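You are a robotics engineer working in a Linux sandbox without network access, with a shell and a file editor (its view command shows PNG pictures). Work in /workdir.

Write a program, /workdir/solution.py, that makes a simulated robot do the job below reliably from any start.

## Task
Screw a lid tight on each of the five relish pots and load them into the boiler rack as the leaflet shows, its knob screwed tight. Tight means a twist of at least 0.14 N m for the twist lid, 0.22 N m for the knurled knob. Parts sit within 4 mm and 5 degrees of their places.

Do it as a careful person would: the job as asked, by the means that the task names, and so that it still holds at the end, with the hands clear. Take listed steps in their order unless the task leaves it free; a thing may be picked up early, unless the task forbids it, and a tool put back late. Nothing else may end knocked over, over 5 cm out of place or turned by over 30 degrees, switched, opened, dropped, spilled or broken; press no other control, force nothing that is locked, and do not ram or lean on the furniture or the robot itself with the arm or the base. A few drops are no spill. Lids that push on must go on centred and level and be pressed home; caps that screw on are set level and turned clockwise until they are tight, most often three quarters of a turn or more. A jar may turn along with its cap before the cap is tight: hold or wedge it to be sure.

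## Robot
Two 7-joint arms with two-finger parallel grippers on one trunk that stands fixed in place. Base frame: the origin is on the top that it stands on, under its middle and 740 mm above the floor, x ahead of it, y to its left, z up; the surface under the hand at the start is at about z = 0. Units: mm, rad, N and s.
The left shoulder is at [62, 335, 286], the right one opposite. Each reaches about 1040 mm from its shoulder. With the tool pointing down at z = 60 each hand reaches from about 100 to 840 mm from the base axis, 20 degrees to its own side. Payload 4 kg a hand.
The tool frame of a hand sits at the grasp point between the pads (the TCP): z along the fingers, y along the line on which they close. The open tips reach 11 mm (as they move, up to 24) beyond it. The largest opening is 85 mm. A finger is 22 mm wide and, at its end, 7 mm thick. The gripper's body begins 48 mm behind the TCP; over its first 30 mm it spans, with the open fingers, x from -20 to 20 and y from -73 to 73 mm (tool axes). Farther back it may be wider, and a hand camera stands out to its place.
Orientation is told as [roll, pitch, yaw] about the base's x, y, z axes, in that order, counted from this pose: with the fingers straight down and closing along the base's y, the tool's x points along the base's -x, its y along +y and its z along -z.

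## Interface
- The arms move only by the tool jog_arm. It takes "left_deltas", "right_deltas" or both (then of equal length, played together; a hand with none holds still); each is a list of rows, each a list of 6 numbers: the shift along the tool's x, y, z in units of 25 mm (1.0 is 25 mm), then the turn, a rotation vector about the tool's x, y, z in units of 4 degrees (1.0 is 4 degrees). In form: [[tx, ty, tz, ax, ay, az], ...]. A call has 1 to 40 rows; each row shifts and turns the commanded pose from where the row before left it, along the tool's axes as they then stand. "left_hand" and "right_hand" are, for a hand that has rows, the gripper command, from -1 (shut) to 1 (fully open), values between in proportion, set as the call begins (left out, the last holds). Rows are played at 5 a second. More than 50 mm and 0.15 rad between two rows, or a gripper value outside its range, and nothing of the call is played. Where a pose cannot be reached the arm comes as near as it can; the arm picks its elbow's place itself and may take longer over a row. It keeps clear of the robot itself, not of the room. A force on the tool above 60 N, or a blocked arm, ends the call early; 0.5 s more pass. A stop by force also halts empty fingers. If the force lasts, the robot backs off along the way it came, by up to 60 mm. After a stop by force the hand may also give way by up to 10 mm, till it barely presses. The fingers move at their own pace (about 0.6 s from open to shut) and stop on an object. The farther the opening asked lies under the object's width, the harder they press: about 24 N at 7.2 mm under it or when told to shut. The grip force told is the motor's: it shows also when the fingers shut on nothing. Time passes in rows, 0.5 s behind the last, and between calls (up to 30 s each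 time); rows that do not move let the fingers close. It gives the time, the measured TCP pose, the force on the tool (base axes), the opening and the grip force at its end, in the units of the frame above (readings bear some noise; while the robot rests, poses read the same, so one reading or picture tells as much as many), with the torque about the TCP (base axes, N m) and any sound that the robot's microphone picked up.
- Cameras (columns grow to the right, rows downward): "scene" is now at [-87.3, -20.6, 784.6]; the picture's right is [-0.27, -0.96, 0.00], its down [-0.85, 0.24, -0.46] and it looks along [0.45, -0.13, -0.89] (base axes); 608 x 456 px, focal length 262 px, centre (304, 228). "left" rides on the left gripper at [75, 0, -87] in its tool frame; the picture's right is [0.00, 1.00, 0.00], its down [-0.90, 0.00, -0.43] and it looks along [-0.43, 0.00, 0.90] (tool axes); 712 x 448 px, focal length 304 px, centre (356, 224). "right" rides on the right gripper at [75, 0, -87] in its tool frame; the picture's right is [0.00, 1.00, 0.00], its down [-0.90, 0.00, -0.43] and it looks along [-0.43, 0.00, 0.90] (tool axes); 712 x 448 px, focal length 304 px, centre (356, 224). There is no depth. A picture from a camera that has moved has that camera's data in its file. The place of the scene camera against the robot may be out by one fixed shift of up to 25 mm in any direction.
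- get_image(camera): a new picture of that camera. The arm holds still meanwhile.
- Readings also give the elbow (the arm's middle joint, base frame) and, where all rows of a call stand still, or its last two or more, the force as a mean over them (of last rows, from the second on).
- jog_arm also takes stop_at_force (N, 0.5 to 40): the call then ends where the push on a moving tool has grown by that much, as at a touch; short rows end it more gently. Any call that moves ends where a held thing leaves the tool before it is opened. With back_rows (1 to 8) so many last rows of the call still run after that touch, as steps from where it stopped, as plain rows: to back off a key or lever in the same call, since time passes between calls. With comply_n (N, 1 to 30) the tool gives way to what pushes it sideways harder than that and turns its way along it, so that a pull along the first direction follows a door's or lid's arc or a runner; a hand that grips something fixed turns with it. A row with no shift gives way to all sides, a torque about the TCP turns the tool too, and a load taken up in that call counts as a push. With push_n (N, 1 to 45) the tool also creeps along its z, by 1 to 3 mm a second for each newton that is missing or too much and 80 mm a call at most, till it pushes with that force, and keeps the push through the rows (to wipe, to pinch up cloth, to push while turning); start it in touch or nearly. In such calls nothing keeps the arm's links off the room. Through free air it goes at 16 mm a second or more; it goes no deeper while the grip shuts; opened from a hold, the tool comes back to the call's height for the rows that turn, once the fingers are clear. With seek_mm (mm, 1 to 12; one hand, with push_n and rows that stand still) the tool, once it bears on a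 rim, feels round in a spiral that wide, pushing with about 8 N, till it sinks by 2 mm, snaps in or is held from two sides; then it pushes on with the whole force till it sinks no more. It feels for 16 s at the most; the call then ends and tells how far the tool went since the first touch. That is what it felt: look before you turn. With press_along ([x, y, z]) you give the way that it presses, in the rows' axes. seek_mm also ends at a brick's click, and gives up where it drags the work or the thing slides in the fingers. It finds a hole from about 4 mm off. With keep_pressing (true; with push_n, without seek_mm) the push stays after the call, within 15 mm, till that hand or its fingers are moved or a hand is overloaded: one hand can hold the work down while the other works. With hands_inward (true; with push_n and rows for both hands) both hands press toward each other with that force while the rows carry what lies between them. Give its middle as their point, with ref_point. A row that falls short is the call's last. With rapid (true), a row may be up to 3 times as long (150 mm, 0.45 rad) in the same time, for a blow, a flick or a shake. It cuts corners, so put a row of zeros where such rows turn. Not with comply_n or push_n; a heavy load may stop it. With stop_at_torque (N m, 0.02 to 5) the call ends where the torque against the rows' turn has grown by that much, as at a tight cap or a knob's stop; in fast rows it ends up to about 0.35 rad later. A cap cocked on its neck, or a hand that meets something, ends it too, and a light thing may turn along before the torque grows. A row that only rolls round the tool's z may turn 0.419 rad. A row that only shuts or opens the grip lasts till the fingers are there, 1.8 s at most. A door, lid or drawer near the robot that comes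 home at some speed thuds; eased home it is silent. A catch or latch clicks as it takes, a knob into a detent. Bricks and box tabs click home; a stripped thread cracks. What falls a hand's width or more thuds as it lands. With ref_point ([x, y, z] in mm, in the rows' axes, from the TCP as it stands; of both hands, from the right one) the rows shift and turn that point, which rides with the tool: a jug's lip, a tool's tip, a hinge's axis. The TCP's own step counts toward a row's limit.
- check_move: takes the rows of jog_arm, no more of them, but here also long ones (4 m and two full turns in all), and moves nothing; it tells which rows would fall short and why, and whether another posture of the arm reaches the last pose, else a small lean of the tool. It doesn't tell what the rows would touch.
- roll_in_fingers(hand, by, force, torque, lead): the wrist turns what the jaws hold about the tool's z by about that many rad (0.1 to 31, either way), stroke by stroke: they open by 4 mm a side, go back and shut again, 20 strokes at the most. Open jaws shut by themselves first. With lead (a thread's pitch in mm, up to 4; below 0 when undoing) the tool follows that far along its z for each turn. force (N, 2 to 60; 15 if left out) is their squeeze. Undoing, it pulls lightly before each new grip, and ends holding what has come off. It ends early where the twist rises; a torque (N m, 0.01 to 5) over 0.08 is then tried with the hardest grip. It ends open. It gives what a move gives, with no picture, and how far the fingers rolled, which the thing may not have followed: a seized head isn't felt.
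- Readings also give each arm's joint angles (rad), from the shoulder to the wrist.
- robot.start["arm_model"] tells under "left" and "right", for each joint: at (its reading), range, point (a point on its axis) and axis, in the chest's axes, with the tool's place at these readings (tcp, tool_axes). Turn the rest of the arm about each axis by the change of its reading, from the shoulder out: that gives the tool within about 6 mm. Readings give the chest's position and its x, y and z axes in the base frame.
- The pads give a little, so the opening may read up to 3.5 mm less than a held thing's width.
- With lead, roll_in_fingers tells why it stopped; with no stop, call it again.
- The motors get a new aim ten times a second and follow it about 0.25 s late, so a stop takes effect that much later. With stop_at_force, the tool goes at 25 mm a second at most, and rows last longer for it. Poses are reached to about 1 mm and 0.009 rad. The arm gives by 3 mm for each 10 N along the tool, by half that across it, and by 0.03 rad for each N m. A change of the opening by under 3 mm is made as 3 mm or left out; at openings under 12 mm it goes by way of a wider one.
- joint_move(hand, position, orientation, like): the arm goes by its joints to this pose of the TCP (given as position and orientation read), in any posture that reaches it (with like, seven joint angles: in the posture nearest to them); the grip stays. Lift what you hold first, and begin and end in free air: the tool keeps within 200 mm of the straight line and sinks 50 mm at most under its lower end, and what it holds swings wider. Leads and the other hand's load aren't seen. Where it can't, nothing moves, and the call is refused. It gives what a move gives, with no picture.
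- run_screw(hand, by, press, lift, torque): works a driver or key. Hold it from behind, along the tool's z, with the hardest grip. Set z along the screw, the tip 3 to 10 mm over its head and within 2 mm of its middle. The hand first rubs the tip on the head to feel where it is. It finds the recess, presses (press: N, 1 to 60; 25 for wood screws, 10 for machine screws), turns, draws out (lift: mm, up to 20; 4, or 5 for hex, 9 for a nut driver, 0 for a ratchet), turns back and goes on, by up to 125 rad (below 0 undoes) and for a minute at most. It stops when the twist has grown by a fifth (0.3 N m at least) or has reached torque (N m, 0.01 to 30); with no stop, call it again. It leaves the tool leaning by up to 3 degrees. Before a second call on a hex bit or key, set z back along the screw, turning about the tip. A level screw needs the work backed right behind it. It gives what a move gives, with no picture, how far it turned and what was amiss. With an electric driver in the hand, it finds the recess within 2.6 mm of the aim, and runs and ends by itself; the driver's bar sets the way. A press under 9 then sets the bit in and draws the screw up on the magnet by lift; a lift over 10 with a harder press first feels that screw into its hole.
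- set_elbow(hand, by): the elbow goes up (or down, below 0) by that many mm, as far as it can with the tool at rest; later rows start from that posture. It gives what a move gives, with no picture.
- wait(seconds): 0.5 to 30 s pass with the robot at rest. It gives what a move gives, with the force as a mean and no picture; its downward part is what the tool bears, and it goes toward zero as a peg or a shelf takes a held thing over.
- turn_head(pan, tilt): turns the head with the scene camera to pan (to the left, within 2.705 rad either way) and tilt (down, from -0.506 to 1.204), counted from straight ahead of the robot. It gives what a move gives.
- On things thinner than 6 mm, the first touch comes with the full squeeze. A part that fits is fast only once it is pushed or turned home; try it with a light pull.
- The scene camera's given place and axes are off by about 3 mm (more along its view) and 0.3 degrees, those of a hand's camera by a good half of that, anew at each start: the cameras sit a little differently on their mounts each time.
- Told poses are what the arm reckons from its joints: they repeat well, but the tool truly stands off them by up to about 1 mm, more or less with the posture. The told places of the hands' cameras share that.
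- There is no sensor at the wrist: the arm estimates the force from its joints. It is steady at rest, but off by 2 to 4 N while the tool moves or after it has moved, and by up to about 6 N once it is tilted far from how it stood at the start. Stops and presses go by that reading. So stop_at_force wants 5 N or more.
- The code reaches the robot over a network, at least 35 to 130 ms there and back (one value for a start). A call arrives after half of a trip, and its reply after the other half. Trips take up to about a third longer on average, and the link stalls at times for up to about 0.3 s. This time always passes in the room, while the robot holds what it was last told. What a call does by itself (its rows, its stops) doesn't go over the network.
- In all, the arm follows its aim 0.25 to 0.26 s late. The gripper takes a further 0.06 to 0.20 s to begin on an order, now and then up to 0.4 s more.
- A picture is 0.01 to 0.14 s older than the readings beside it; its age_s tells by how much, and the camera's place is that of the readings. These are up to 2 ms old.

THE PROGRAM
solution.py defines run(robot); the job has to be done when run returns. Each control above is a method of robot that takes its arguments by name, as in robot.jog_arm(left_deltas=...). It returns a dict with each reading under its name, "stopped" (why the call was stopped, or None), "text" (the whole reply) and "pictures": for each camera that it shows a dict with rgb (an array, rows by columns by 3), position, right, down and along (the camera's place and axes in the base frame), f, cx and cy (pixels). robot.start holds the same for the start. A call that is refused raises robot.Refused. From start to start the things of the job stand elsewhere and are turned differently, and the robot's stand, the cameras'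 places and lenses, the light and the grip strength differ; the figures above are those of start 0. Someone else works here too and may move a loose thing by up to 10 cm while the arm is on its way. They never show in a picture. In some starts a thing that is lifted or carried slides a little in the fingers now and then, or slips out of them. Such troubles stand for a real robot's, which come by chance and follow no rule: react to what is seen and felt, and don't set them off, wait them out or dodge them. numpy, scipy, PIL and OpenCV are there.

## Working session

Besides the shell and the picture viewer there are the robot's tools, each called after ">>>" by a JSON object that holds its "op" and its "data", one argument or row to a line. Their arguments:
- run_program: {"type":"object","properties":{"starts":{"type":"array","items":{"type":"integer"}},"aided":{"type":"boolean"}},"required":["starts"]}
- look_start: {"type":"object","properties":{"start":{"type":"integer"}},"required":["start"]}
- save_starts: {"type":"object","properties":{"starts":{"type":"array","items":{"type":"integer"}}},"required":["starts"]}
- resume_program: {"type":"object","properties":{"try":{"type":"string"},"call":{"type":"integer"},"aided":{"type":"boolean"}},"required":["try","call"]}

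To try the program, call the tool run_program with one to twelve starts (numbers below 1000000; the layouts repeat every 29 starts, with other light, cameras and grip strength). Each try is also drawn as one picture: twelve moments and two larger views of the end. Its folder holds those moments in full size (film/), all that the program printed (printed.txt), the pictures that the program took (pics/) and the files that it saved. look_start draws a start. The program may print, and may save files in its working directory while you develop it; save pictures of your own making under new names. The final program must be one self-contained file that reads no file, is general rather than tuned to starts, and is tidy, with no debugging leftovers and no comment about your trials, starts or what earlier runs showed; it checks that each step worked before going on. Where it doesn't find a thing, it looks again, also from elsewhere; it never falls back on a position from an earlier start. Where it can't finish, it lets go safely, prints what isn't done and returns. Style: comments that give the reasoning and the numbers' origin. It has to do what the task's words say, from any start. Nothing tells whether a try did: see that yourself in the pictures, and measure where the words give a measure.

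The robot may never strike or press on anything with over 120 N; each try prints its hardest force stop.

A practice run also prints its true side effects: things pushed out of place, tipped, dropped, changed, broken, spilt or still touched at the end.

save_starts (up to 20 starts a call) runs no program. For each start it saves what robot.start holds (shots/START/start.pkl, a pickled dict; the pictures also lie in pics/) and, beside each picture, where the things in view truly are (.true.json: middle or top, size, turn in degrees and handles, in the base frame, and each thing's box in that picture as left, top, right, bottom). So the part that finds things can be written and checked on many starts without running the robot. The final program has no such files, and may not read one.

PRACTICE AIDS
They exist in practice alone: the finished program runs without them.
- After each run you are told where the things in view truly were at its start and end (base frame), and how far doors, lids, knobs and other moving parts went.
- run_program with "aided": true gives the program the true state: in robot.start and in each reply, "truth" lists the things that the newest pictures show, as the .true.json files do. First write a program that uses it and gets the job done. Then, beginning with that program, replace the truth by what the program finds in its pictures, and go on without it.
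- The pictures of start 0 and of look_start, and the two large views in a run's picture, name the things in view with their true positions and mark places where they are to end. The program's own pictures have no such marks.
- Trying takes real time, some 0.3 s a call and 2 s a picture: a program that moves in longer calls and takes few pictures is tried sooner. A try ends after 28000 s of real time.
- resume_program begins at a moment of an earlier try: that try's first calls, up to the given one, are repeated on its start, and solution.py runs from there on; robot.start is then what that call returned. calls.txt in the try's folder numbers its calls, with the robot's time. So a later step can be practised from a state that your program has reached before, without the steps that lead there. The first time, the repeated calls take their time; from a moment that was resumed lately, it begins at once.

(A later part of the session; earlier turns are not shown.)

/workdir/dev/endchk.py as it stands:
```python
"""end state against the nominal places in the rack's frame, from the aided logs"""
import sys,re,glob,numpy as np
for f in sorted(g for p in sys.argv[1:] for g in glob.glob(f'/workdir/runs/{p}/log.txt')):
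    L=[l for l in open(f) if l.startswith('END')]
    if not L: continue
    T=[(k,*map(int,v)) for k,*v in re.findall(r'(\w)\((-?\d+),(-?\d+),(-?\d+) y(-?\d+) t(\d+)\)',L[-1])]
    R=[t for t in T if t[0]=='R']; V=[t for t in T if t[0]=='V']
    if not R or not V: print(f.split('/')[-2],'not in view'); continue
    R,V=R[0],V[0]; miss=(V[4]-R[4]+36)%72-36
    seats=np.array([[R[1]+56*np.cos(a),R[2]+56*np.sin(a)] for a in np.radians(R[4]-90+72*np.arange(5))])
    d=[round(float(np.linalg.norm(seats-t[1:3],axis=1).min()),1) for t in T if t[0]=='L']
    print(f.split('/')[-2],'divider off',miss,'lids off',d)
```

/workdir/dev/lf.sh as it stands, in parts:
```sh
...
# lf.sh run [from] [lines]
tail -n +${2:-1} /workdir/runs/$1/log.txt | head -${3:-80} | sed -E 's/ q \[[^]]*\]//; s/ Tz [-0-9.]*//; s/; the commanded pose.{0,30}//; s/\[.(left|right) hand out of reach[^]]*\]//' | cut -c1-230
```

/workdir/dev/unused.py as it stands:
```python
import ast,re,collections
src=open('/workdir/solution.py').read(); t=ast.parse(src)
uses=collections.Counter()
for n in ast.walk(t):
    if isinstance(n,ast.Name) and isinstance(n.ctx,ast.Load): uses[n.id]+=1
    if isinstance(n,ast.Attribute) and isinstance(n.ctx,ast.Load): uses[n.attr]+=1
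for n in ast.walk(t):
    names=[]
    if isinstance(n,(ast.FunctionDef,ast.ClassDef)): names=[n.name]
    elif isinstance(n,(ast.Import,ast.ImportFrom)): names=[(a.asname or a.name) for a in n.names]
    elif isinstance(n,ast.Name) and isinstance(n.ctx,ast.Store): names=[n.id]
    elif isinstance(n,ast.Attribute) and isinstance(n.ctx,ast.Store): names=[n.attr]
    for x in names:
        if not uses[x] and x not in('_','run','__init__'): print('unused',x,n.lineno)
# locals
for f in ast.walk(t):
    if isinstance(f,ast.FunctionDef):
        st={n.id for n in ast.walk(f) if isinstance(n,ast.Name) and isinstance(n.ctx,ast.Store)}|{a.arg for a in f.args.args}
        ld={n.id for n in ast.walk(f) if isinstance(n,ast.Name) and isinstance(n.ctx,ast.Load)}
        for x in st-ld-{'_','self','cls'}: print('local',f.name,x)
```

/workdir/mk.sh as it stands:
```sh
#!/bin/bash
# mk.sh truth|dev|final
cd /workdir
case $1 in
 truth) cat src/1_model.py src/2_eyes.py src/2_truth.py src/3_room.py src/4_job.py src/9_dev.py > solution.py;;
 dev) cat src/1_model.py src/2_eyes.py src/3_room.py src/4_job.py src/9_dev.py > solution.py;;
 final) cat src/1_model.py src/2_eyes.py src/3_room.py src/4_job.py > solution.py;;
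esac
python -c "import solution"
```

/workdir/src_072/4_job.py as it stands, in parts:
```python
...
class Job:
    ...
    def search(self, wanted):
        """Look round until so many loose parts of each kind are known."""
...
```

```bash
cd /workdir && cat > dev/slides.py <<'E'
import re,glob,sys,numpy as np,json,collections
from scipy.spatial.transform import Rotation as R
g=lambda k,x:np.array(json.loads(re.search(k+r' (\[[-0-9., ]*\])',x).group(1)))
N=collections.Counter()
for f in sorted(glob.glob('runs/0[567]*_start*/log.txt')):
    L=open(f).read().split('\n')
    try: P={r['n']:r for r in map(json.loads,open(f.replace('log.txt','pics.jsonl')))}
    except Exception: continue
    for i,l in enumerate(L):
        if l.startswith('    LOAD') and 'err' in l and ' PIC ' in L[i-1]:
            r=P[int(L[i-1].split()[0])]; A=R.from_euler('xyz',r['read']['orientation']).as_matrix()@np.diag([-1.,1,-1])
            k=r['load']['kind']; N[k]+=1
            s,e=g('slid',l),g('err',l); true=s-e; h=A[:,0]*[1,1,0]; h/=np.linalg.norm(h)
            tilt=float(l.split()[-1])
            if (abs(true[2])>2.5 or abs(true@h)>3.2 or np.linalg.norm(s)>0) and np.linalg.norm(e)<40:
                print(f.split('/')[1][:3],f.split('/')[1][-3:],r['n'],k,'ok' if 'True' in l else 'NO','true fw %.0f up %.0f'%(true@h,true[2]),'| est fw %.0f up %.0f'%(s@h,s[2]),'tilt',tilt,'lean %.0f'%np.degrees(r['load']['lean']))
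print(N)
E
python dev/slides.py | sort -k4,5 -s | head -90
```

```text
Counter({'closed pot': 605, 'lid': 352, 'pot': 307, 'divider': 74, 'disc': 72, 'knob': 72})
053 227 259 closed pot ok true fw 3 up -0 | est fw 0 up 0 tilt 0.0 lean 0
053 228 610 closed pot ok true fw 3 up 0 | est fw 0 up 0 tilt 0.0 lean 0
053 234 446 closed pot ok true fw 4 up 0 | est fw 0 up 0 tilt 0.0 lean 0
053 235 443 closed pot ok true fw 3 up -0 | est fw 0 up 0 tilt 0.0 lean 0
056 232 3 closed pot ok true fw 3 up -0 | est fw 0 up 0 tilt 1.0 lean 0
060 237 228 closed pot ok true fw 2 up -1 | est fw 3 up -1 tilt 0.0 lean 0
060 246 328 closed pot ok true fw 3 up 0 | est fw 4 up -1 tilt 0.0 lean 0
072 262 484 closed pot ok true fw 0 up -3 | est fw 0 up 0 tilt 6.0 lean 0
072 267 218 closed pot ok true fw 0 up -4 | est fw 0 up 0 tilt 4.0 lean 0
053 224 593 disc ok true fw -0 up -6 | est fw 0 up -7 tilt 0.0 lean 0
053 226 605 disc ok true fw -2 up -3 | est fw -0 up -5 tilt 0.0 lean 0
054 226 65 disc ok true fw -2 up -3 | est fw -0 up -4 tilt 0.0 lean 0
061 259 874 disc ok true fw -1 up -6 | est fw 0 up 0 tilt 0.0 lean 0
072 262 626 disc ok true fw -1 up -3 | est fw 0 up 0 tilt 0.0 lean 0
053 228 72 divider ok true fw -0 up -7 | est fw 0 up -9 tilt 0.0 lean 42
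072 257 81 divider ok true fw 1 up -6 | est fw -0 up -6 tilt 0.0 lean -20
072 268 47 divider ok true fw 1 up -4 | est fw 0 up -5 tilt 0.0 lean 0
072 269 46 divider ok true fw 1 up -7 | est fw 0 up -8 tilt 0.0 lean 0
060 238 637 knob NO true fw -2 up -0 | est fw 0 up -6 tilt 1.0 lean 0
060 240 578 knob NO true fw -1 up 0 | est fw 0 up -11 tilt 0.0 lean 0
053 235 584 knob ok true fw 0 up -0 | est fw 0 up 1 tilt 2.0 lean 0
072 257 668 knob ok true fw -0 up -4 | est fw 0 up 0 tilt 0.0 lean 0
073 279 539 knob ok true fw -0 up -5 | est fw -1 up -5 tilt 0.0 lean 0
053 224 487 lid ok true fw 3 up -3 | est fw 0 up 0 tilt 3.0 lean 24
053 228 268 lid ok true fw 0 up 3 | est fw 0 up 0 tilt 0.0 lean 0
053 228 448 lid ok true fw 1 up -5 | est fw -1 up -6 tilt 1.0 lean 0
060 243 245 lid ok true fw 1 up -3 | est fw -0 up -5 tilt 0.0 lean 0
060 243 309 lid ok true fw 2 up 4 | est fw 0 up 0 tilt 0.0 lean 0
060 246 180 lid ok true fw 1 up 3 | est fw 0 up 0 tilt 0.0 lean 0
060 246 309 lid ok true fw 2 up 0 | est fw 4 up 0 tilt 0.0 lean 0
073 279 161 lid ok true fw -1 up 4 | est fw 0 up 0 tilt 0.0 lean 0
073 282 427 lid ok true fw 1 up 8 | est fw 0 up 0 tilt 0.0 lean 0
060 238 81 pot ok true fw -1 up -5 | est fw -0 up -7 tilt 0.0 lean 0
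061 252 143 pot ok true fw 1 up -5 | est fw -0 up -7 tilt 0.0 lean 12
061 253 156 pot ok true fw -2 up -12 | est fw 0 up -13 tilt 0.0 lean 0
061 254 103 pot ok true fw 1 up -6 | est fw -1 up -7 tilt 0.0 lean 0
072 262 227 pot ok true fw 1 up -6 | est fw -0 up -7 tilt 0.0 lean 0
072 264 82 pot ok true fw 1 up -4 | est fw -1 up -6 tilt 0.0 lean 0
072 268 97 pot ok true fw 1 up -4 | est fw -1 up -5 tilt 0.0 lean 0
072 270 118 pot ok true fw 1 up -7 | est fw 0 up -8 tilt 0.0 lean 0
073 280 153 pot ok true fw 2 up 0 | est fw 3 up 0 tilt 0.0 lean -20
```

>>> {"op": "run_program", "data": {
  "starts": [283,284,285,286,287,288,289,290,291,292,293,294],
  "aided": true
}}

```text
start 283: the program ran to its end; ended at 1078 s after 580 calls; force stops 0; side effects: none; picture: runs/074_start283/film.png
truly, at the start (base frame, mm): boiler rack middle [336.0, 185.0, 52.0], turned -105.0 degrees; ring divider middle [375.0, -293.0, 26.0], turned -32.0 degrees; relish pot middle [444.0, 467.0, 34.0], turned 28.0 degrees; relish pot middle [176.0, 369.0, 34.0], turned -13.0 degrees; relish pot middle [431.0, 351.0, 34.0], turned -71.0 degrees; relish pot middle [313.0, 373.0, 34.0], turned -71.0 degrees; relish pot middle [330.0, 474.0, 34.0], turned 97.0 degrees; clamp disc middle [453.0, 639.0, 9.0], turned -36.0 degrees; twist lid middle [134.0, 138.0, 6.0], turned 85.0 degrees; twist lid middle [230.0, -77.0, 6.0], turned -70.0 degrees; twist lid middle [131.0, 26.0, 6.0], turned 56.0 degrees; twist lid middle [392.0, -69.0, 6.0], turned -86.0 degrees; twist lid middle [312.0, -23.0, 6.0], turned -78.0 degrees; knurled knob middle [400.0, 7.0, 17.0], turned -161.0 degrees; leaflet middle [620.0, 240.0, 133.0], turned -84.0 degrees
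truly, at the end (base frame, mm): boiler rack middle [336.0, 185.0, 52.0], turned -106.0 degrees; ring divider middle [340.0, 181.0, 30.0], turned 38.0 degrees; relish pot middle [390.0, 205.0, 38.0], turned 42.0 degrees; relish pot middle [306.0, 139.0, 38.0], turned 90.0 degrees; relish pot middle [283.0, 200.0, 38.0], turned -73.0 degrees; relish pot middle [334.0, 241.0, 38.0], turned -145.0 degrees; relish pot middle [372.0, 142.0, 38.0], turned 29.0 degrees; clamp disc middle [336.0, 185.0, 84.0], turned -102.0 degrees; twist lid middle [283.0, 200.0, 69.0], turned -5.0 degrees; twist lid middle [390.0, 205.0, 69.0], turned 169.0 degrees; twist lid middle [306.0, 139.0, 69.0], turned -23.0 degrees; twist lid middle [372.0, 142.0, 69.0], turned -174.0 degrees; twist lid middle [334.0, 241.0, 69.0], turned -100.0 degrees; knurled knob middle [336.0, 185.0, 110.0], turned -56.0 degrees; leaflet middle [529.0, -730.0, 133.0], turned -90.0 degrees
The rack is loaded.

start 284: the program ran to its end; ended at 1120 s after 656 calls; force stops 0; side effects: none; picture: runs/074_start284/film.png
truly, at the start (base frame, mm): boiler rack middle [523.0, 37.0, 52.0], turned -178.0 degrees; ring divider middle [56.0, 166.0, 26.0], turned 169.0 degrees; relish pot middle [624.0, 232.0, 34.0], turned 80.0 degrees; relish pot middle [718.0, 239.0, 34.0], turned -96.0 degrees; relish pot middle [901.0, 91.0, 34.0], turned 65.0 degrees; relish pot middle [747.0, 71.0, 34.0], turned -110.0 degrees; relish pot middle [694.0, -75.0, 34.0], turned 45.0 degrees; clamp disc middle [896.0, -60.0, 9.0], turned 44.0 degrees; twist lid middle [428.0, 210.0, 6.0], turned -20.0 degrees; twist lid middle [277.0, 147.0, 6.0], turned -168.0 degrees; twist lid middle [367.0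, 29.0, 6.0], turned 163.0 degrees; twist lid middle [346.0, -72.0, 6.0], turned 180.0 degrees; twist lid middle [255.0, -73.0, 6.0], turned 178.0 degrees; knurled knob middle [523.0, 225.0, 17.0], turned -51.0 degrees; leaflet middle [528.0, -285.0, 133.0], turned -173.0 degrees
truly, at the end (base frame, mm): boiler rack middle [523.0, 37.0, 52.0], turned -178.0 degrees; ring divider middle [529.0, 38.0, 30.0], turned 110.0 degrees; relish pot middle [576.0, 55.0, 38.0], turned 135.0 degrees; relish pot middle [470.0, 52.0, 38.0], turned -89.0 degrees; relish pot middle [491.0, -10.0, 38.0], turned -32.0 degrees; relish pot middle [522.0, 94.0, 38.0], turned -164.0 degrees; relish pot middle [557.0, -7.0, 38.0], turned -11.0 degrees; clamp disc middle [523.0, 37.0, 84.0], turned 45.0 degrees; twist lid middle [576.0, 55.0, 69.0], turned -56.0 degrees; twist lid middle [470.0, 52.0, 69.0], turned 131.0 degrees; twist lid middle [557.0, -7.0, 69.0], turned 73.0 degrees; twist lid middle [522.0, 94.0, 69.0], turned 150.0 degrees; twist lid middle [491.0, -10.0, 69.0], turned 114.0 degrees; knurled knob middle [523.0, 37.0, 110.0], turned 26.0 degrees; leaflet middle [528.0, -285.0, 133.0], turned -173.0 degrees
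The rack is loaded.

start 285: the program ran to its end; ended at 1241 s after 694 calls; force stops 0; side effects: none; picture: runs/074_start285/film.png
truly, at the start (base frame, mm): boiler rack middle [470.0, -65.0, 52.0], turned -2.0 degrees; ring divider middle [889.0, -102.0, 26.0], turned -84.0 degrees; relish pot middle [301.0, -37.0, 34.0], turned -17.0 degrees; relish pot middle [385.0, -232.0, 34.0], turned 60.0 degrees; relish pot middle [119.0, -186.0, 34.0], turned 140.0 degrees; relish pot middle [107.0, -70.0, 34.0], turned 96.0 degrees; relish pot middle [377.0, 85.0, 34.0], turned -61.0 degrees; clamp disc middle [106.0, 154.0, 9.0], turned 56.0 degrees; twist lid middle [619.0, -305.0, 6.0], turned -23.0 degrees; twist lid middle [627.0, 60.0, 6.0], turned 90.0 degrees; twist lid middle [526.0, 90.0, 6.0], turned -5.0 degrees; twist lid middle [677.0, -44.0, 6.0], turned -176.0 degrees; twist lid middle [745.0, 51.0, 6.0], turned -138.0 degrees; knurled knob middle [497.0, -298.0, 17.0], turned 122.0 degrees; leaflet middle [444.0, 287.0, 133.0], turned -1.0 degrees
truly, at the end (base frame, mm): boiler rack middle [471.0, -66.0, 52.0], turned -2.0 degrees; ring divider middle [469.0, -61.0, 30.0], turned -145.0 degrees; relish pot middle [507.0, -22.0, 38.0], turned 9.0 degrees; relish pot middle [419.0, -81.0, 38.0], turned 81.0 degrees; relish pot middle [524.0, -84.0, 38.0], turned -158.0 degrees; relish pot middle [472.0, -121.0, 38.0], turned 97.0 degrees; relish pot middle [441.0, -20.0, 38.0], turned 34.0 degrees; clamp disc middle [471.0, -66.0, 84.0], turned 5.0 degrees; twist lid middle [472.0, -121.0, 69.0], turned -118.0 degrees; twist lid middle [441.0, -20.0, 69.0], turned -16.0 degrees; twist lid middle [507.0, -22.0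, 69.0], turned -92.0 degrees; twist lid middle [419.0, -81.0, 69.0], turned 96.0 degrees; twist lid middle [524.0, -84.0, 69.0], turned 153.0 degrees; knurled knob middle [471.0, -66.0, 110.0], turned -112.0 degrees; leaflet middle [444.0, 287.0, 133.0], turned -1.0 degrees
The rack is loaded.

start 286: the program ran to its end; ended at 1324 s after 730 calls; force stops 0; side effects: none; picture: runs/074_start286/film.png
truly, at the start (base frame, mm): boiler rack middle [462.0, -61.0, 52.0], turned 3.0 degrees; ring divider middle [934.0, -44.0, 26.0], turned 31.0 degrees; relish pot middle [282.0, -245.0, 34.0], turned -92.0 degrees; relish pot middle [147.0, -17.0, 34.0], turned -89.0 degrees; relish pot middle [-8.0, -151.0, 34.0], turned -164.0 degrees; relish pot middle [251.0, 29.0, 34.0], turned 0.0 degrees; relish pot middle [294.0, -111.0, 34.0], turned 147.0 degrees; clamp disc middle [102.0, 190.0, 9.0], turned -7.0 degrees; twist lid middle [649.0, -70.0, 6.0], turned -35.0 degrees; twist lid middle [611.0, 118.0, 6.0], turned 57.0 degrees; twist lid middle [428.0, 113.0, 6.0], turned 121.0 degrees; twist lid middle [713.0, -219.0, 6.0], turned 153.0 degrees; twist lid middle [485.0, -281.0, 6.0], turned 43.0 degrees; knurled knob middle [772.0, 68.0, 17.0], turned -124.0 degrees; leaflet middle [502.0, 273.0, 133.0], turned 1.0 degrees
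truly, at the end (base frame, mm): boiler rack middle [460.0, -58.0, 52.0], turned 3.0 degrees; ring divider middle [463.0, -53.0, 30.0], turned 146.0 degrees; relish pot middle [425.0, -14.0, 38.0], turned 26.0 degrees; relish pot middle [408.0, -77.0, 38.0], turned -67.0 degrees; relish pot middle [461.0, -112.0, 38.0], turned -141.0 degrees; relish pot middle [490.0, -11.0, 38.0], turned 11.0 degrees; relish pot middle [514.0, -72.0, 38.0], turned 103.0 degrees; clamp disc middle [461.0, -58.0, 84.0], turned 29.0 degrees; twist lid middle [490.0, -11.0, 69.0], turned -84.0 degrees; twist lid middle [408.0, -77.0, 69.0], turned -32.0 degrees; twist lid middle [514.0, -72.0, 69.0], turned 67.0 degrees; twist lid middle [461.0, -112.0, 69.0], turned 58.0 degrees; twist lid middle [425.0, -14.0, 69.0], turned -13.0 degrees; knurled knob middle [460.0, -58.0, 110.0], turned -48.0 degrees; leaflet middle [502.0, 273.0, 133.0], turned 1.0 degrees
The rack is loaded.

start 287: the program ran to its end; ended at 1261 s after 683 calls; force stops 0; side effects: none; picture: runs/074_start287/film.png
truly, at the start (base frame, mm): boiler rack middle [300.0, 180.0, 52.0], turned -90.0 degrees; ring divider middle [435.0, -209.0, 26.0], turned -99.0 degrees; relish pot middle [161.0, 329.0, 34.0], turned 148.0 degrees; relish pot middle [366.0, 410.0, 34.0], turned -87.0 degrees; relish pot middle [253.0, 355.0, 34.0], turned 150.0 degrees; clamp disc middle [375.0, 586.0, 9.0], turned 179.0 degrees; twist lid middle [221.0, -99.0, 6.0], turned -54.0 degrees; twist lid middle [473.0, 43.0, 6.0], turned -110.0 degrees; twist lid middle [303.0, -12.0, 6.0], turned 166.0 degrees; twist lid middle [143.0, 237.0, 6.0], turned -98.0 degrees; twist lid middle [179.0, 1.0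, 6.0], turned -136.0 degrees; knurled knob middle [443.0, -64.0, 17.0], turned 65.0 degrees; leaflet middle [630.0, 172.0, 133.0], turned -91.0 degrees
truly, at the end (base frame, mm): boiler rack middle [300.0, 180.0, 52.0], turned -90.0 degrees; ring divider middle [299.0, 175.0, 30.0], turned -18.0 degrees; relish pot middle [246.0, 181.0, 38.0], turned 163.0 degrees; relish pot middle [284.0, 127.0, 38.0], turned 155.0 degrees; relish pot middle [346.0, 148.0, 38.0], turned 57.0 degrees; relish pot middle [284.0, 234.0, 38.0], turned 107.0 degrees; relish pot middle [347.0, 213.0, 38.0], turned 153.0 degrees; clamp disc middle [300.0, 181.0, 84.0], turned 107.0 degrees; twist lid middle [347.0, 213.0, 69.0], turned -155.0 degrees; twist lid middle [346.0, 148.0, 69.0], turned 67.0 degrees; twist lid middle [246.0, 181.0, 69.0], turned 125.0 degrees; twist lid middle [284.0, 234.0, 69.0], turned -30.0 degrees; twist lid middle [284.0, 127.0, 69.0], turned 137.0 degrees; knurled knob middle [300.0, 180.0, 110.0], turned 180.0 degrees; leaflet middle [529.0, -730.0, 133.0], turned -90.0 degrees
The rack is loaded.

start 288: the program ran to its end; ended at 1137 s after 586 calls; force stops 0; side effects: none; picture: runs/074_start288/film.png
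truly, at the start (base frame, mm): boiler rack middle [275.0, -17.0, 52.0], turned -97.0 degrees; ring divider middle [444.0, -432.0, 26.0], turned 129.0 degrees; relish pot middle [382.0, 208.0, 34.0], turned -89.0 degrees; relish pot middle [263.0, 148.0, 34.0], turned -80.0 degrees; relish pot middle [160.0, 308.0, 34.0], turned 108.0 degrees; relish pot middle [294.0, 292.0, 34.0], turned 100.0 degrees; relish pot middle [495.0, 245.0, 34.0], turned -122.0 degrees; clamp disc middle [465.0, 392.0, 9.0], turned 25.0 degrees; twist lid middle [225.0, -339.0, 6.0], turned 179.0 degrees; twist lid middle [149.0, -273.0, 6.0], turned -85.0 degrees; twist lid middle [263.0, -180.0, 6.0], turned -108.0 degrees; twist lid middle [400.0, -199.0, 6.0], turned -76.0 degrees; twist lid middle [96.0, -73.0, 6.0], turned -108.0 degrees; knurled knob middle [431.0, -109.0, 17.0], turned 165.0 degrees; leaflet middle [638.0, -30.0, 133.0], turned -94.0 degrees
truly, at the end (base frame, mm): boiler rack middle [275.0, -17.0, 52.0], turned -98.0 degrees; ring divider middle [274.0, -11.0, 30.0], turned -170.0 degrees; relish pot middle [220.0, -10.0, 38.0], turned -64.0 degrees; relish pot middle [265.0, 39.0, 38.0], turned -109.0 degrees; relish pot middle [325.0, 10.0, 38.0], turned 127.0 degrees; relish pot middle [251.0, -66.0, 38.0], turned 4.0 degrees; relish pot middle [315.0, -55.0, 38.0], turned -146.0 degrees; clamp disc middle [275.0, -17.0, 84.0], turned -42.0 degrees; twist lid middle [325.0, 10.0, 69.0], turned 107.0 degrees; twist lid middle [315.0, -55.0, 69.0], turned -163.0 degrees; twist lid middle [265.0, 39.0, 69.0], turned -135.0 degrees; twist lid middle [251.0, -66.0, 69.0], turned -121.0 degrees; twist lid middle [220.0, -10.0, 69.0], turned 150.0 degrees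; knurled knob middle [275.0, -17.0, 110.0], turned -112.0 degrees
The rack is loaded.

start 289: the program ran to its end; ended at 1160 s after 657 calls; force stops 0; side effects: none; picture: runs/074_start289/film.png
truly, at the start (base frame, mm): boiler rack middle [501.0, -41.0, 52.0], turned 88.0 degrees; ring divider middle [906.0, -132.0, 26.0], turned 82.0 degrees; relish pot middle [260.0, -31.0, 34.0], turned -88.0 degrees; relish pot middle [353.0, -131.0, 34.0], turned -66.0 degrees; relish pot middle [266.0, -227.0, 34.0], turned 124.0 degrees; relish pot middle [377.0, -280.0, 34.0], turned -56.0 degrees; relish pot middle [183.0, 78.0, 34.0], turned -180.0 degrees; clamp disc middle [114.0, -198.0, 9.0], turned 92.0 degrees; twist lid middle [628.0, -379.0, 6.0], turned 91.0 degrees; twist lid middle [778.0, 90.0, 6.0], turned 45.0 degrees; twist lid middle [479.0, -235.0, 6.0], turned -116.0 degrees; twist lid middle [677.0, -125.0, 6.0], turned -72.0 degrees; twist lid middle [672.0, -21.0, 6.0], turned -45.0 degrees; knurled knob middle [663.0, -216.0, 17.0], turned 15.0 degrees; leaflet middle [478.0, 205.0, 133.0], turned -6.0 degrees
truly, at the end (base frame, mm): boiler rack middle [431.0, -14.0, 52.0], turned 88.0 degrees; ring divider middle [427.0, -10.0, 30.0], turned -127.0 degrees; relish pot middle [449.0, 40.0, 38.0], turned -63.0 degrees; relish pot middle [487.0, -14.0, 38.0], turned -85.0 degrees; relish pot middle [386.0, -45.0, 38.0], turned 146.0 degrees; relish pot middle [448.0, -67.0, 38.0], turned 58.0 degrees; relish pot middle [387.0, 19.0, 38.0], turned 95.0 degrees; clamp disc middle [431.0, -14.0, 84.0], turned 64.0 degrees; twist lid middle [448.0, -67.0, 69.0], turned 29.0 degrees; twist lid middle [386.0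, -45.0, 69.0], turned -80.0 degrees; twist lid middle [487.0, -14.0, 69.0], turned 148.0 degrees; twist lid middle [387.0, 19.0, 69.0], turned -113.0 degrees; twist lid middle [449.0, 40.0, 69.0], turned -91.0 degrees; knurled knob middle [431.0, -14.0, 110.0], turned 145.0 degrees; leaflet middle [478.0, 205.0, 133.0], turned -6.0 degrees
setting the divider: the rack has been moved
The rack is loaded.

start 290: the program ran to its end; ended at 1225 s after 639 calls; force stops 0; side effects: none; picture: runs/074_start290/film.png
truly, at the start (base frame, mm): boiler rack middle [322.0, -142.0, 52.0], turned 90.0 degrees; ring divider middle [282.0, -618.0, 26.0], turned -124.0 degrees; relish pot middle [56.0, 117.0, 34.0], turned 158.0 degrees; relish pot middle [192.0, 95.0, 34.0], turned -95.0 degrees; relish pot middle [216.0, 6.0, 34.0], turned -175.0 degrees; relish pot middle [364.0, 52.0, 34.0], turned 19.0 degrees; relish pot middle [399.0, 172.0, 34.0], turned 111.0 degrees; clamp disc middle [244.0, 269.0, 9.0], turned 6.0 degrees; twist lid middle [165.0, -186.0, 6.0], turned 83.0 degrees; twist lid middle [374.0, -323.0, 6.0], turned -80.0 degrees; twist lid middle [84.0, -219.0, 6.0], turned 166.0 degrees; twist lid middle [248.0, -360.0, 6.0], turned 116.0 degrees; knurled knob middle [376.0, -448.0, 17.0], turned 135.0 degrees; leaflet middle [559.0, -183.0, 133.0], turned -96.0 degrees
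truly, at the end (base frame, mm): boiler rack middle [323.0, -142.0, 52.0], turned 90.0 degrees; ring divider middle [319.0, -145.0, 30.0], turned -54.0 degrees; relish pot middle [381.0, -141.0, 38.0], turned -138.0 degrees; relish pot middle [279.0, -174.0, 38.0], turned -121.0 degrees; relish pot middle [340.0, -88.0, 38.0], turned -156.0 degrees; relish pot middle [279.0, -110.0, 38.0], turned -57.0 degrees; relish pot middle [341.0, -194.0, 38.0], turned 75.0 degrees; clamp disc middle [324.0, -142.0, 84.0], turned -35.0 degrees; twist lid middle [381.0, -141.0, 69.0], turned -31.0 degrees; twist lid middle [340.0, -88.0, 69.0], turned 63.0 degrees; twist lid middle [279.0, -110.0, 69.0], turned -113.0 degrees; twist lid middle [341.0, -194.0, 69.0], turned 9.0 degrees; twist lid middle [279.0, -174.0, 69.0], turned -17.0 degrees; knurled knob middle [323.0, -142.0, 110.0], turned -77.0 degrees; pressing board middle [370.0, 700.0, 15.0], turned -98.0 degrees
seating a pot: the pot does not go down to its seat
The rack is loaded.

start 291: the program ran to its end; ended at 1347 s after 731 calls; force stops 0; side effects: none; picture: runs/074_start291/film.png
truly, at the start (base frame, mm): boiler rack middle [360.0, 131.0, 52.0], turned 83.0 degrees; ring divider middle [324.0, -335.0, 26.0], turned -90.0 degrees; relish pot middle [340.0, 318.0, 34.0], turned 168.0 degrees; relish pot middle [444.0, 281.0, 34.0], turned -91.0 degrees; relish pot middle [446.0, 402.0, 34.0], turned 46.0 degrees; relish pot middle [149.0, 206.0, 34.0], turned 81.0 degrees; clamp disc middle [431.0, 548.0, 9.0], turned -165.0 degrees; twist lid middle [256.0, -192.0, 6.0], turned -165.0 degrees; twist lid middle [124.0, -204.0, 6.0], turned 109.0 degrees; twist lid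 middle [151.0, -89.0, 6.0], turned 141.0 degrees; twist lid middle [260.0, -80.0, 6.0], turned -126.0 degrees; twist lid middle [413.0, -71.0, 6.0], turned -90.0 degrees; knurled knob middle [160.0, 112.0, 17.0], turned -71.0 degrees; leaflet middle [633.0, 116.0, 133.0], turned -105.0 degrees
truly, at the end (base frame, mm): boiler rack middle [360.0, 132.0, 52.0], turned 83.0 degrees; ring divider middle [356.0, 129.0, 30.0], turned -61.0 degrees; relish pot middle [320.0, 171.0, 38.0], turned 145.0 degrees; relish pot middle [417.0, 126.0, 38.0], turned -155.0 degrees; relish pot middle [371.0, 78.0, 38.0], turned -37.0 degrees; relish pot middle [313.0, 106.0, 38.0], turned -175.0 degrees; clamp disc middle [360.0, 131.0, 84.0], turned 132.0 degrees; twist lid middle [371.0, 78.0, 69.0], turned -178.0 degrees; twist lid middle [417.0, 126.0, 69.0], turned 5.0 degrees; twist lid middle [313.0, 106.0, 69.0], turned 18.0 degrees; twist lid middle [320.0, 171.0, 69.0], turned 174.0 degrees; twist lid middle [385.0, 183.0, 69.0], turned -149.0 degrees; knurled knob middle [360.0, 132.0, 110.0], turned 3.0 degrees
setting the divider: the right arm stopped in row 7 (right hand): the held thing left the tool; the commanded pose is now the measured one
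lifting a pot to tighten its lid: the left arm stopped in row 7 (left hand): the held thing left the tool; the commanded pose is now the measured one
lifting a pot to tighten its lid: the left arm stopped in row 5 (left hand): the held thing left the tool; the commanded pose is now the measured one
The rack is loaded.

start 292: the program ran to its end; ended at 1268 s after 735 calls; force stops 0; side effects: none; picture: runs/074_start292/film.png
truly, at the start (base frame, mm): boiler rack middle [530.0, 50.0, 52.0], turned 180.0 degrees; ring divider middle [144.0, 145.0, 26.0], turned 90.0 degrees; relish pot middle [763.0, 295.0, 34.0], turned 140.0 degrees; relish pot middle [644.0, 207.0, 34.0], turned 14.0 degrees; relish pot middle [957.0, 224.0, 34.0], turned 8.0 degrees; relish pot middle [729.0, -119.0, 34.0], turned -17.0 degrees; relish pot middle [787.0, 56.0, 34.0], turned -83.0 degrees; clamp disc middle [964.0, -162.0, 9.0], turned 158.0 degrees; twist lid middle [505.0, 249.0, 6.0], turned -118.0 degrees; twist lid middle [457.0, -92.0, 6.0], turned 75.0 degrees; twist lid middle [591.0, -111.0, 6.0], turned -69.0 degrees; twist lid middle [272.0, 166.0, 6.0], turned 100.0 degrees; twist lid middle [192.0, -134.0, 6.0], turned -101.0 degrees; knurled knob middle [292.0, 42.0, 17.0], turned -90.0 degrees; leaflet middle [460.0, -266.0, 133.0], turned 179.0 degrees
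truly, at the end (base frame, mm): boiler rack middle [530.0, 50.0, 52.0], turned 180.0 degrees; ring divider middle [534.0, 45.0, 30.0], turned 36.0 degrees; relish pot middle [478.0, 67.0, 38.0], turned 149.0 degrees; relish pot middle [563.0, 5.0, 38.0], turned -5.0 degrees; relish pot middle [498.0, 3.0, 38.0], turned -93.0 degrees; relish pot middle [531.0, 106.0, 38.0], turned 73.0 degrees; relish pot middle [584.0, 68.0, 38.0], turned -36.0 degrees; clamp disc middle [530.0, 49.0, 84.0], turned 166.0 degrees; twist lid middle [531.0, 106.0, 69.0], turned 171.0 degrees; twist lid middle [563.0, 5.0, 69.0], turned -13.0 degrees; twist lid middle [584.0, 68.0, 69.0], turned 164.0 degrees; twist lid middle [478.0, 67.0, 69.0], turned 41.0 degrees; twist lid middle [498.0, 3.0, 69.0], turned -110.0 degrees; knurled knob middle [530.0, 50.0, 110.0], turned 28.0 degrees; leaflet middle [460.0, -266.0, 133.0], turned 179.0 degrees
lifting a pot to tighten its lid: the left arm stopped in row 5 (left hand): the held thing left the tool; the commanded pose is now the measured one
lifting a pot to tighten its lid: the left arm stopped in row 7 (left hand): the held thing left the tool; the commanded pose is now the measured one
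The rack is loaded.

start 293: the program ran to its end; ended at 1155 s after 677 calls; force stops 0; side effects: none; picture: runs/074_start293/film.png
truly, at the start (base frame, mm): boiler rack middle [470.0, -50.0, 52.0], turned 0.0 degrees; ring divider middle [868.0, -165.0, 26.0], turned -119.0 degrees; relish pot middle [418.0, -291.0, 34.0], turned -52.0 degrees; relish pot middle [534.0, -199.0, 34.0], turned 166.0 degrees; relish pot middle [207.0, -224.0, 34.0], turned -8.0 degrees; relish pot middle [307.0, -134.0, 34.0], turned 93.0 degrees; relish pot middle [291.0, 21.0, 34.0], turned 10.0 degrees; clamp disc middle [131.0, 108.0, 9.0], turned 2.0 degrees; twist lid middle [628.0, -273.0, 6.0], turned 20.0 degrees; twist lid middle [611.0, -101.0, 6.0], turned -85.0 degrees; twist lid middle [629.0, 11.0, 6.0], turned 57.0 degrees; twist lid middle [744.0, 1.0, 6.0], turned -12.0 degrees; twist lid middle [787.0, 92.0, 6.0], turned -176.0 degrees; knurled knob middle [494.0, 102.0, 17.0], turned -170.0 degrees; leaflet middle [447.0, 266.0, 133.0], turned -1.0 degrees
truly, at the end (base frame, mm): boiler rack middle [470.0, -50.0, 52.0], turned -1.0 degrees; ring divider middle [466.0, -51.0, 30.0], turned -73.0 degrees; relish pot middle [470.0, -106.0, 38.0], turned 46.0 degrees; relish pot middle [417.0, -65.0, 38.0], turned 175.0 degrees; relish pot middle [524.0, -67.0, 38.0], turned -54.0 degrees; relish pot middle [505.0, -5.0, 38.0], turned 125.0 degrees; relish pot middle [438.0, -3.0, 38.0], turned 102.0 degrees; clamp disc middle [470.0, -49.0, 84.0], turned 30.0 degrees; twist lid middle [417.0, -65.0, 69.0], turned -59.0 degrees; twist lid middle [505.0, -5.0, 69.0], turned -135.0 degrees; twist lid middle [438.0, -3.0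, 69.0], turned -15.0 degrees; twist lid middle [470.0, -106.0, 69.0], turned -122.0 degrees; twist lid middle [524.0, -67.0, 69.0], turned 85.0 degrees; knurled knob middle [470.0, -50.0, 110.0], turned -91.0 degrees; leaflet middle [447.0, 266.0, 133.0], turned -1.0 degrees
seating a pot: the right arm stopped in row 5 (right hand): the held thing left the tool; the commanded pose is now the measured one
The rack is loaded.

start 294: the program ran to its end; ended at 1161 s after 672 calls; force stops 0; side effects: none; picture: runs/074_start294/film.png
truly, at the start (base frame, mm): boiler rack middle [493.0, -43.0, 52.0], turned -3.0 degrees; ring divider middle [885.0, -67.0, 26.0], turned 76.0 degrees; relish pot middle [331.0, -75.0, 34.0], turned -62.0 degrees; relish pot middle [195.0, -91.0, 34.0], turned -99.0 degrees; relish pot middle [341.0, 31.0, 34.0], turned 52.0 degrees; relish pot middle [335.0, -196.0, 34.0], turned 125.0 degrees; relish pot middle [97.0, -91.0, 34.0], turned 146.0 degrees; clamp disc middle [44.0, 136.0, 9.0], turned 85.0 degrees; twist lid middle [547.0, -288.0, 6.0], turned -51.0 degrees; twist lid middle [615.0, -192.0, 6.0], turned 113.0 degrees; twist lid middle [657.0, -88.0, 6.0], turned -161.0 degrees; twist lid middle [684.0, -279.0, 6.0], turned 103.0 degrees; twist lid middle [701.0, -4.0, 6.0], turned -178.0 degrees; knurled knob middle [682.0, 133.0, 17.0], turned 22.0 degrees; leaflet middle [413.0, 255.0, 133.0], turned 15.0 degrees
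truly, at the end (base frame, mm): boiler rack middle [493.0, -43.0, 52.0], turned -3.0 degrees; ring divider middle [494.0, -49.0, 30.0], turned -3.0 degrees; relish pot middle [530.0, 1.0, 38.0], turned -19.0 degrees; relish pot middle [491.0, -97.0, 38.0], turned -61.0 degrees; relish pot middle [465.0, 4.0, 38.0], turned 136.0 degrees; relish pot middle [441.0, -57.0, 38.0], turned 145.0 degrees; relish pot middle [547.0, -63.0, 38.0], turned -129.0 degrees; clamp disc middle [494.0, -43.0, 84.0], turned 26.0 degrees; twist lid middle [491.0, -97.0, 69.0], turned -149.0 degrees; twist lid middle [465.0, 4.0, 69.0], turned 44.0 degrees; twist lid middle [530.0, 1.0, 69.0], turned 160.0 degrees; twist lid middle [547.0, -63.0, 69.0], turned 88.0 degrees; twist lid middle [441.0, -57.0, 69.0], turned 101.0 degrees; knurled knob middle [493.0, -43.0, 110.0], turned 93.0 degrees; leaflet middle [413.0, 255.0, 133.0], turned 15.0 degrees
The rack is loaded.
```

```bash
cd /workdir; python dev/endchk.py '074_*' | head -20; python dev/lidstat.py 074 | head -12; grep -B18 -A4 ">>> seating a pot: the pot does not" runs/074_start290/log.txt | sed -E 's/ q \[[^]]*\]//; s/; the commanded pose.{0,30}//; s/ Tz [-0-9.]*//; s/STOP stopped.*asked/STOP/' | cut -c1-210
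```

```text
074_start283 divider off 0 lids off [0.9, 1.6, 1.4, 1.9, 0.1]
074_start284 divider off 0 lids off [1.2, 0.9, 0.5, 1.4, 0.9]
074_start285 divider off 1 lids off [3.1, 1.4, 1.5, 1.9, 1.2]
074_start286 divider off -1 lids off [0.5, 1.1, 0.5, 2.7, 0.5]
074_start287 divider off 0 lids off [1.7, 1.1, 2.2, 1.5, 1.3]
074_start288 divider off 0 lids off [0.9, 0.9, 0.9, 1.4, 0.9]
074_start289 divider off 1 lids off [1.8, 1.5, 2.0, 1.5, 1.8]
074_start290 divider off 0 lids off [2.2, 0.8, 1.6, 1.4, 1.6]
074_start291 divider off 0 lids off [1.0, 1.6, 2.3, 1.3, 1.4]
074_start292 divider off 0 lids off [1.0, 0.3, 1.0, 1.3, 1.9]
074_start293 divider off 0 lids off [1.5, 1.3, 1.1, 1.0, 1.6]
074_start294 divider off 0 lids off [2.1, 2.5, 1.8, 1.7, 2.1]
60
offset pct [1.04 1.43 1.81 2.39 2.48] mean [0.08 0.4 ]
contact [62.6 63.2 66.  66.1 66.2 67.9 70.7]
pressed [60.5 63.2 65.9 66.1 66.2 68.  70.6]
spun [57.6 60.6 63.1 63.3 63.4 63.8 68.1]
stroke 170.0 60 sunk [2.3 2.4 2.8 4.6 5. ] end [57.6 60.6 63.3 63.8 68.1]
('074_start287', '466', 'r') [-0.4, 2.4, -0.2, -0.8, -0.2, 67.7, 67.7, 62.9, 0.0, 0.0, 170.0] 2.4
('074_start290', '344', 'r') [-0.9, 2.2, 1.7, -1.9, -1.4, 70.7, 70.6, 68.1, 0.0, 0.0, 170.0] 2.4
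('074_start292', '543', 'l') [1.7, 1.8, -0.7, -0.6, 0.0, 66.2, 66.2, 63.3, 0.0, 0.0, 170.0] 2.5
145 273.0 r  etch_pot/fetch/pick/take_hold/grip dz0 a0 {'right_hand': -1.0} [57.0, 116.5, 53.0] F [-1.2, 0.3, -0.1] w 53.8 37.2   P(56,117,0 y158 t0)
146 274.6 r  fetch_pot/fetch/pick/go dz-15 a-0  [56.9, 116.8, 68.8] F [-2.5, -1.4, 0.0] w 53.4 36.0   P(57,116,0 y157 t0)
===== seating a pot call 146 real 301 cpu 22
148 280.2 r  seat_pot/bring/travel/take_way dz-122 a90  [379.1, -141.8, 189.5] F [0.9, -0.7, -4.6] w 53.4 35.9   
149 PIC right seat_pot/bring/look_at_rack/look
    LOAD pot True slid [-0.0, -0.0, -13.0] err [1.6, -0.9, 3.5] yaw 66.0 tilt 0.0
    RACK True [0.47, 0.47] moved [0.6, -1.1] err [2.2, -0.6, 0.0] yaw 90.0 tilt 0.0
150 282.7 r  seat_pot/insert/go dz84 a-0  [380.4, -142.1, 105.5] F [-0.6, -0.2, -4.2] w 46.0 36.5   P(380,-142,28 y66 t0)
151 283.9 r  seat_pot/insert/go dz-0 a-0  [380.4, -142.1, 105.9] F [-0.6, -0.2, -4.2] w 46.0 36.5   P(380,-142,29 y66 t0)
152 285.0 r  seat_pot/insert/go dz-0 a-0  [380.4, -142.1, 105.8] F [-0.6, -0.3, -4.1] w 46.0 36.3   P(380,-142,29 y66 t0)
153 286.2 r  seat_pot/insert/go dz-0 a-0  [380.0, -142.0, 105.9] F [-1.0, -0.1, -4.3] w 46.0 36.5   P(380,-141,28 y66 t1)
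154 289.9 r  seat_pot/insert/feel dz39 a-0 {'stop_at_force': 7} [379.6, -142.1, 81.4] F [-1.8, -0.4, -3.3] w 46.0 36.8 STOP
155 307.0 r  seat_pot/insert/press dz0 a0 {'push_n': 8, 'seek_mm': 3} [377.8, -140.4, 80.8] F [0.7, -2.2, 8.7] w 46.0 36.1  ['the right tool went since the first touch: [-2.7, 1.2, -0.3]'] P(377,-140,4 y70 t0)
156 308.2 r  seat_pot/insert/feel dz14 a0 {'stop_at_force': 7} [377.7, -139.9, 80.9] F [1.3, -0.2, -1.2] w 46.0 35.9 STOP
157 325.4 r  seat_pot/insert/press dz0 a0 {'push_n': 8, 'seek_mm': 4} [380.7, -143.3, 81.0] F [-0.8, 2.3, 3.9] w 46.0 36.3  ['the right tool went since the first touch: [3.1, -3.7, 0.0]'] P(380,-143,4 y73 t0)
158 326.5 r  seat_pot/insert/feel dz14 a-0 {'stop_at_force': 7} [380.2, -143.8, 80.9] F [-1.0, 2.9, -3.1] w 46.0 36.4 STOP
159 343.6 r  seat_pot/insert/press dz0 a0 {'push_n': 8, 'seek_mm': 5} [381.6, -140.3, 81.6] F [-1.7, -1.8, 1.6] w 46.0 36.5  ['the right tool went since the first touch: [0.9, 3.9, 0.7]'] P(380,-140,4 y77 t2)
160 344.8 r  seat_pot/insert/feel dz15 a-0 {'stop_at_force': 7} [381.5, -140.3, 81.6] F [-1.0, -0.8, -3.5] w 46.0 36.6 STOP
>>> seating a pot: the pot does not go down to its seat
===== clearing up call 160 real 431 cpu 22
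161 346.5 r  recover/go dz-103 a-0  [381.2, -140.3, 184.8] F [0.5, 0.9, -5.6] w 46.0 35.8   
163 350.6 r  put_aside/put_down/travel/take_way dz31 a-59  [181.9, 1.5, 153.5] F [-1.1, 0.7, -4.3] w 46.0 36.4   
164 PIC right recover/put_aside/put_down
```

```bash
cd /workdir && grep -B8 -A2 ">>> setting the divider: the rack" runs/074_start289/log.txt | sed -E 's/ q \[[^]]*\]//; s/; the commanded pose.{0,30}//; s/ Tz [-0-9.]*//' | cut -c1-200; python - <<'E'
import json
last=None
for l in open('runs/074_start289/pics.jsonl'):
    r=json.loads(l)
    for t in r['truth'] or []:
        if t['name']=='boiler rack':
            c=(t['centre'][:2],t['yaw'])
            if c!=last: print(r['n'],r['step'],r['who'][-40:],c)
            last=c
E
```

```text
    MEAS divider True like 7.68 moved [0.8, 0.4] err [-1.8, 0.3, 0.0] yaw -140.0 tilt 0.0
68 132.3 r  _divider/fetch/pick/take_hold/feel dz33 a0 {'stop_at_force': 7} [50.8, 167.9, 56.7] F [0.7, 0.8, 1.8] w 40.4 0.0   V(50,173,0 y-140 t0)
69 133.7 r  _divider/fetch/pick/take_hold/grip dz0 a0 {'right_hand': -1.0} [50.8, 167.9, 56.7] F [0.5, 1.0, 1.5] w 24.4 38.8   V(49,173,0 y-140 t0)
70 135.2 r  set_divider/fetch/pick/go dz-15 a-0  [50.9, 167.8, 71.9] F [0.7, 2.1, -1.9] w 24.4 38.7   V(50,174,15 y-140 t0)
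72 142.4 r  set_divider/bring/travel/take_way dz-118 a-3  [498.9, -41.7, 188.0] F [-0.7, 1.0, -1.8] w 24.4 38.9   
73 PIC right set_divider/bring/look_at_rack/look
    LOAD divider True slid [0.0, 0.0, 0.0] err [-1.9, 0.4, 0.3] yaw -138.0 tilt 0.0
    RACK True [0.07, 0.56] moved [-68.9, 26.2] err [-1.2, 1.0, 0.0] yaw 88.0 tilt 0.0
>>> setting the divider: the rack has been moved
===== clearing up call 73 real 156 cpu 17
75 150.9 r  put_aside/put_down/travel/take_way dz44 a-9  [77.9, 169.0, 144.9] F [0.4, 0.1, -1.4] w 24.4 38.5   V(75,174,87 y-128 t0)
6 finding the parts begin/from_head ([501.0, -41.0], 88.0)
48 setting the divider set_divider/fetch/pick/look ([432.0, -15.0], 88.0)
338 lifting a pot to tighten its lid lift_out/take_by_lid/look_at_rack/look ([432.0, -14.0], 88.0)
```

```bash
cd /workdir && ./mk.sh final && awk 'length>120' solution.py | head; python dev/unused.py | head -20; wc -l solution.py; diff -r src src_072 && echo same; ls
```

```text
2068 solution.py
same
dev
lay.py
mk.sh
pics
runs
shots
solution.py
src
src_030
src_040
src_053
src_059
src_061
src_072
start0
v
```

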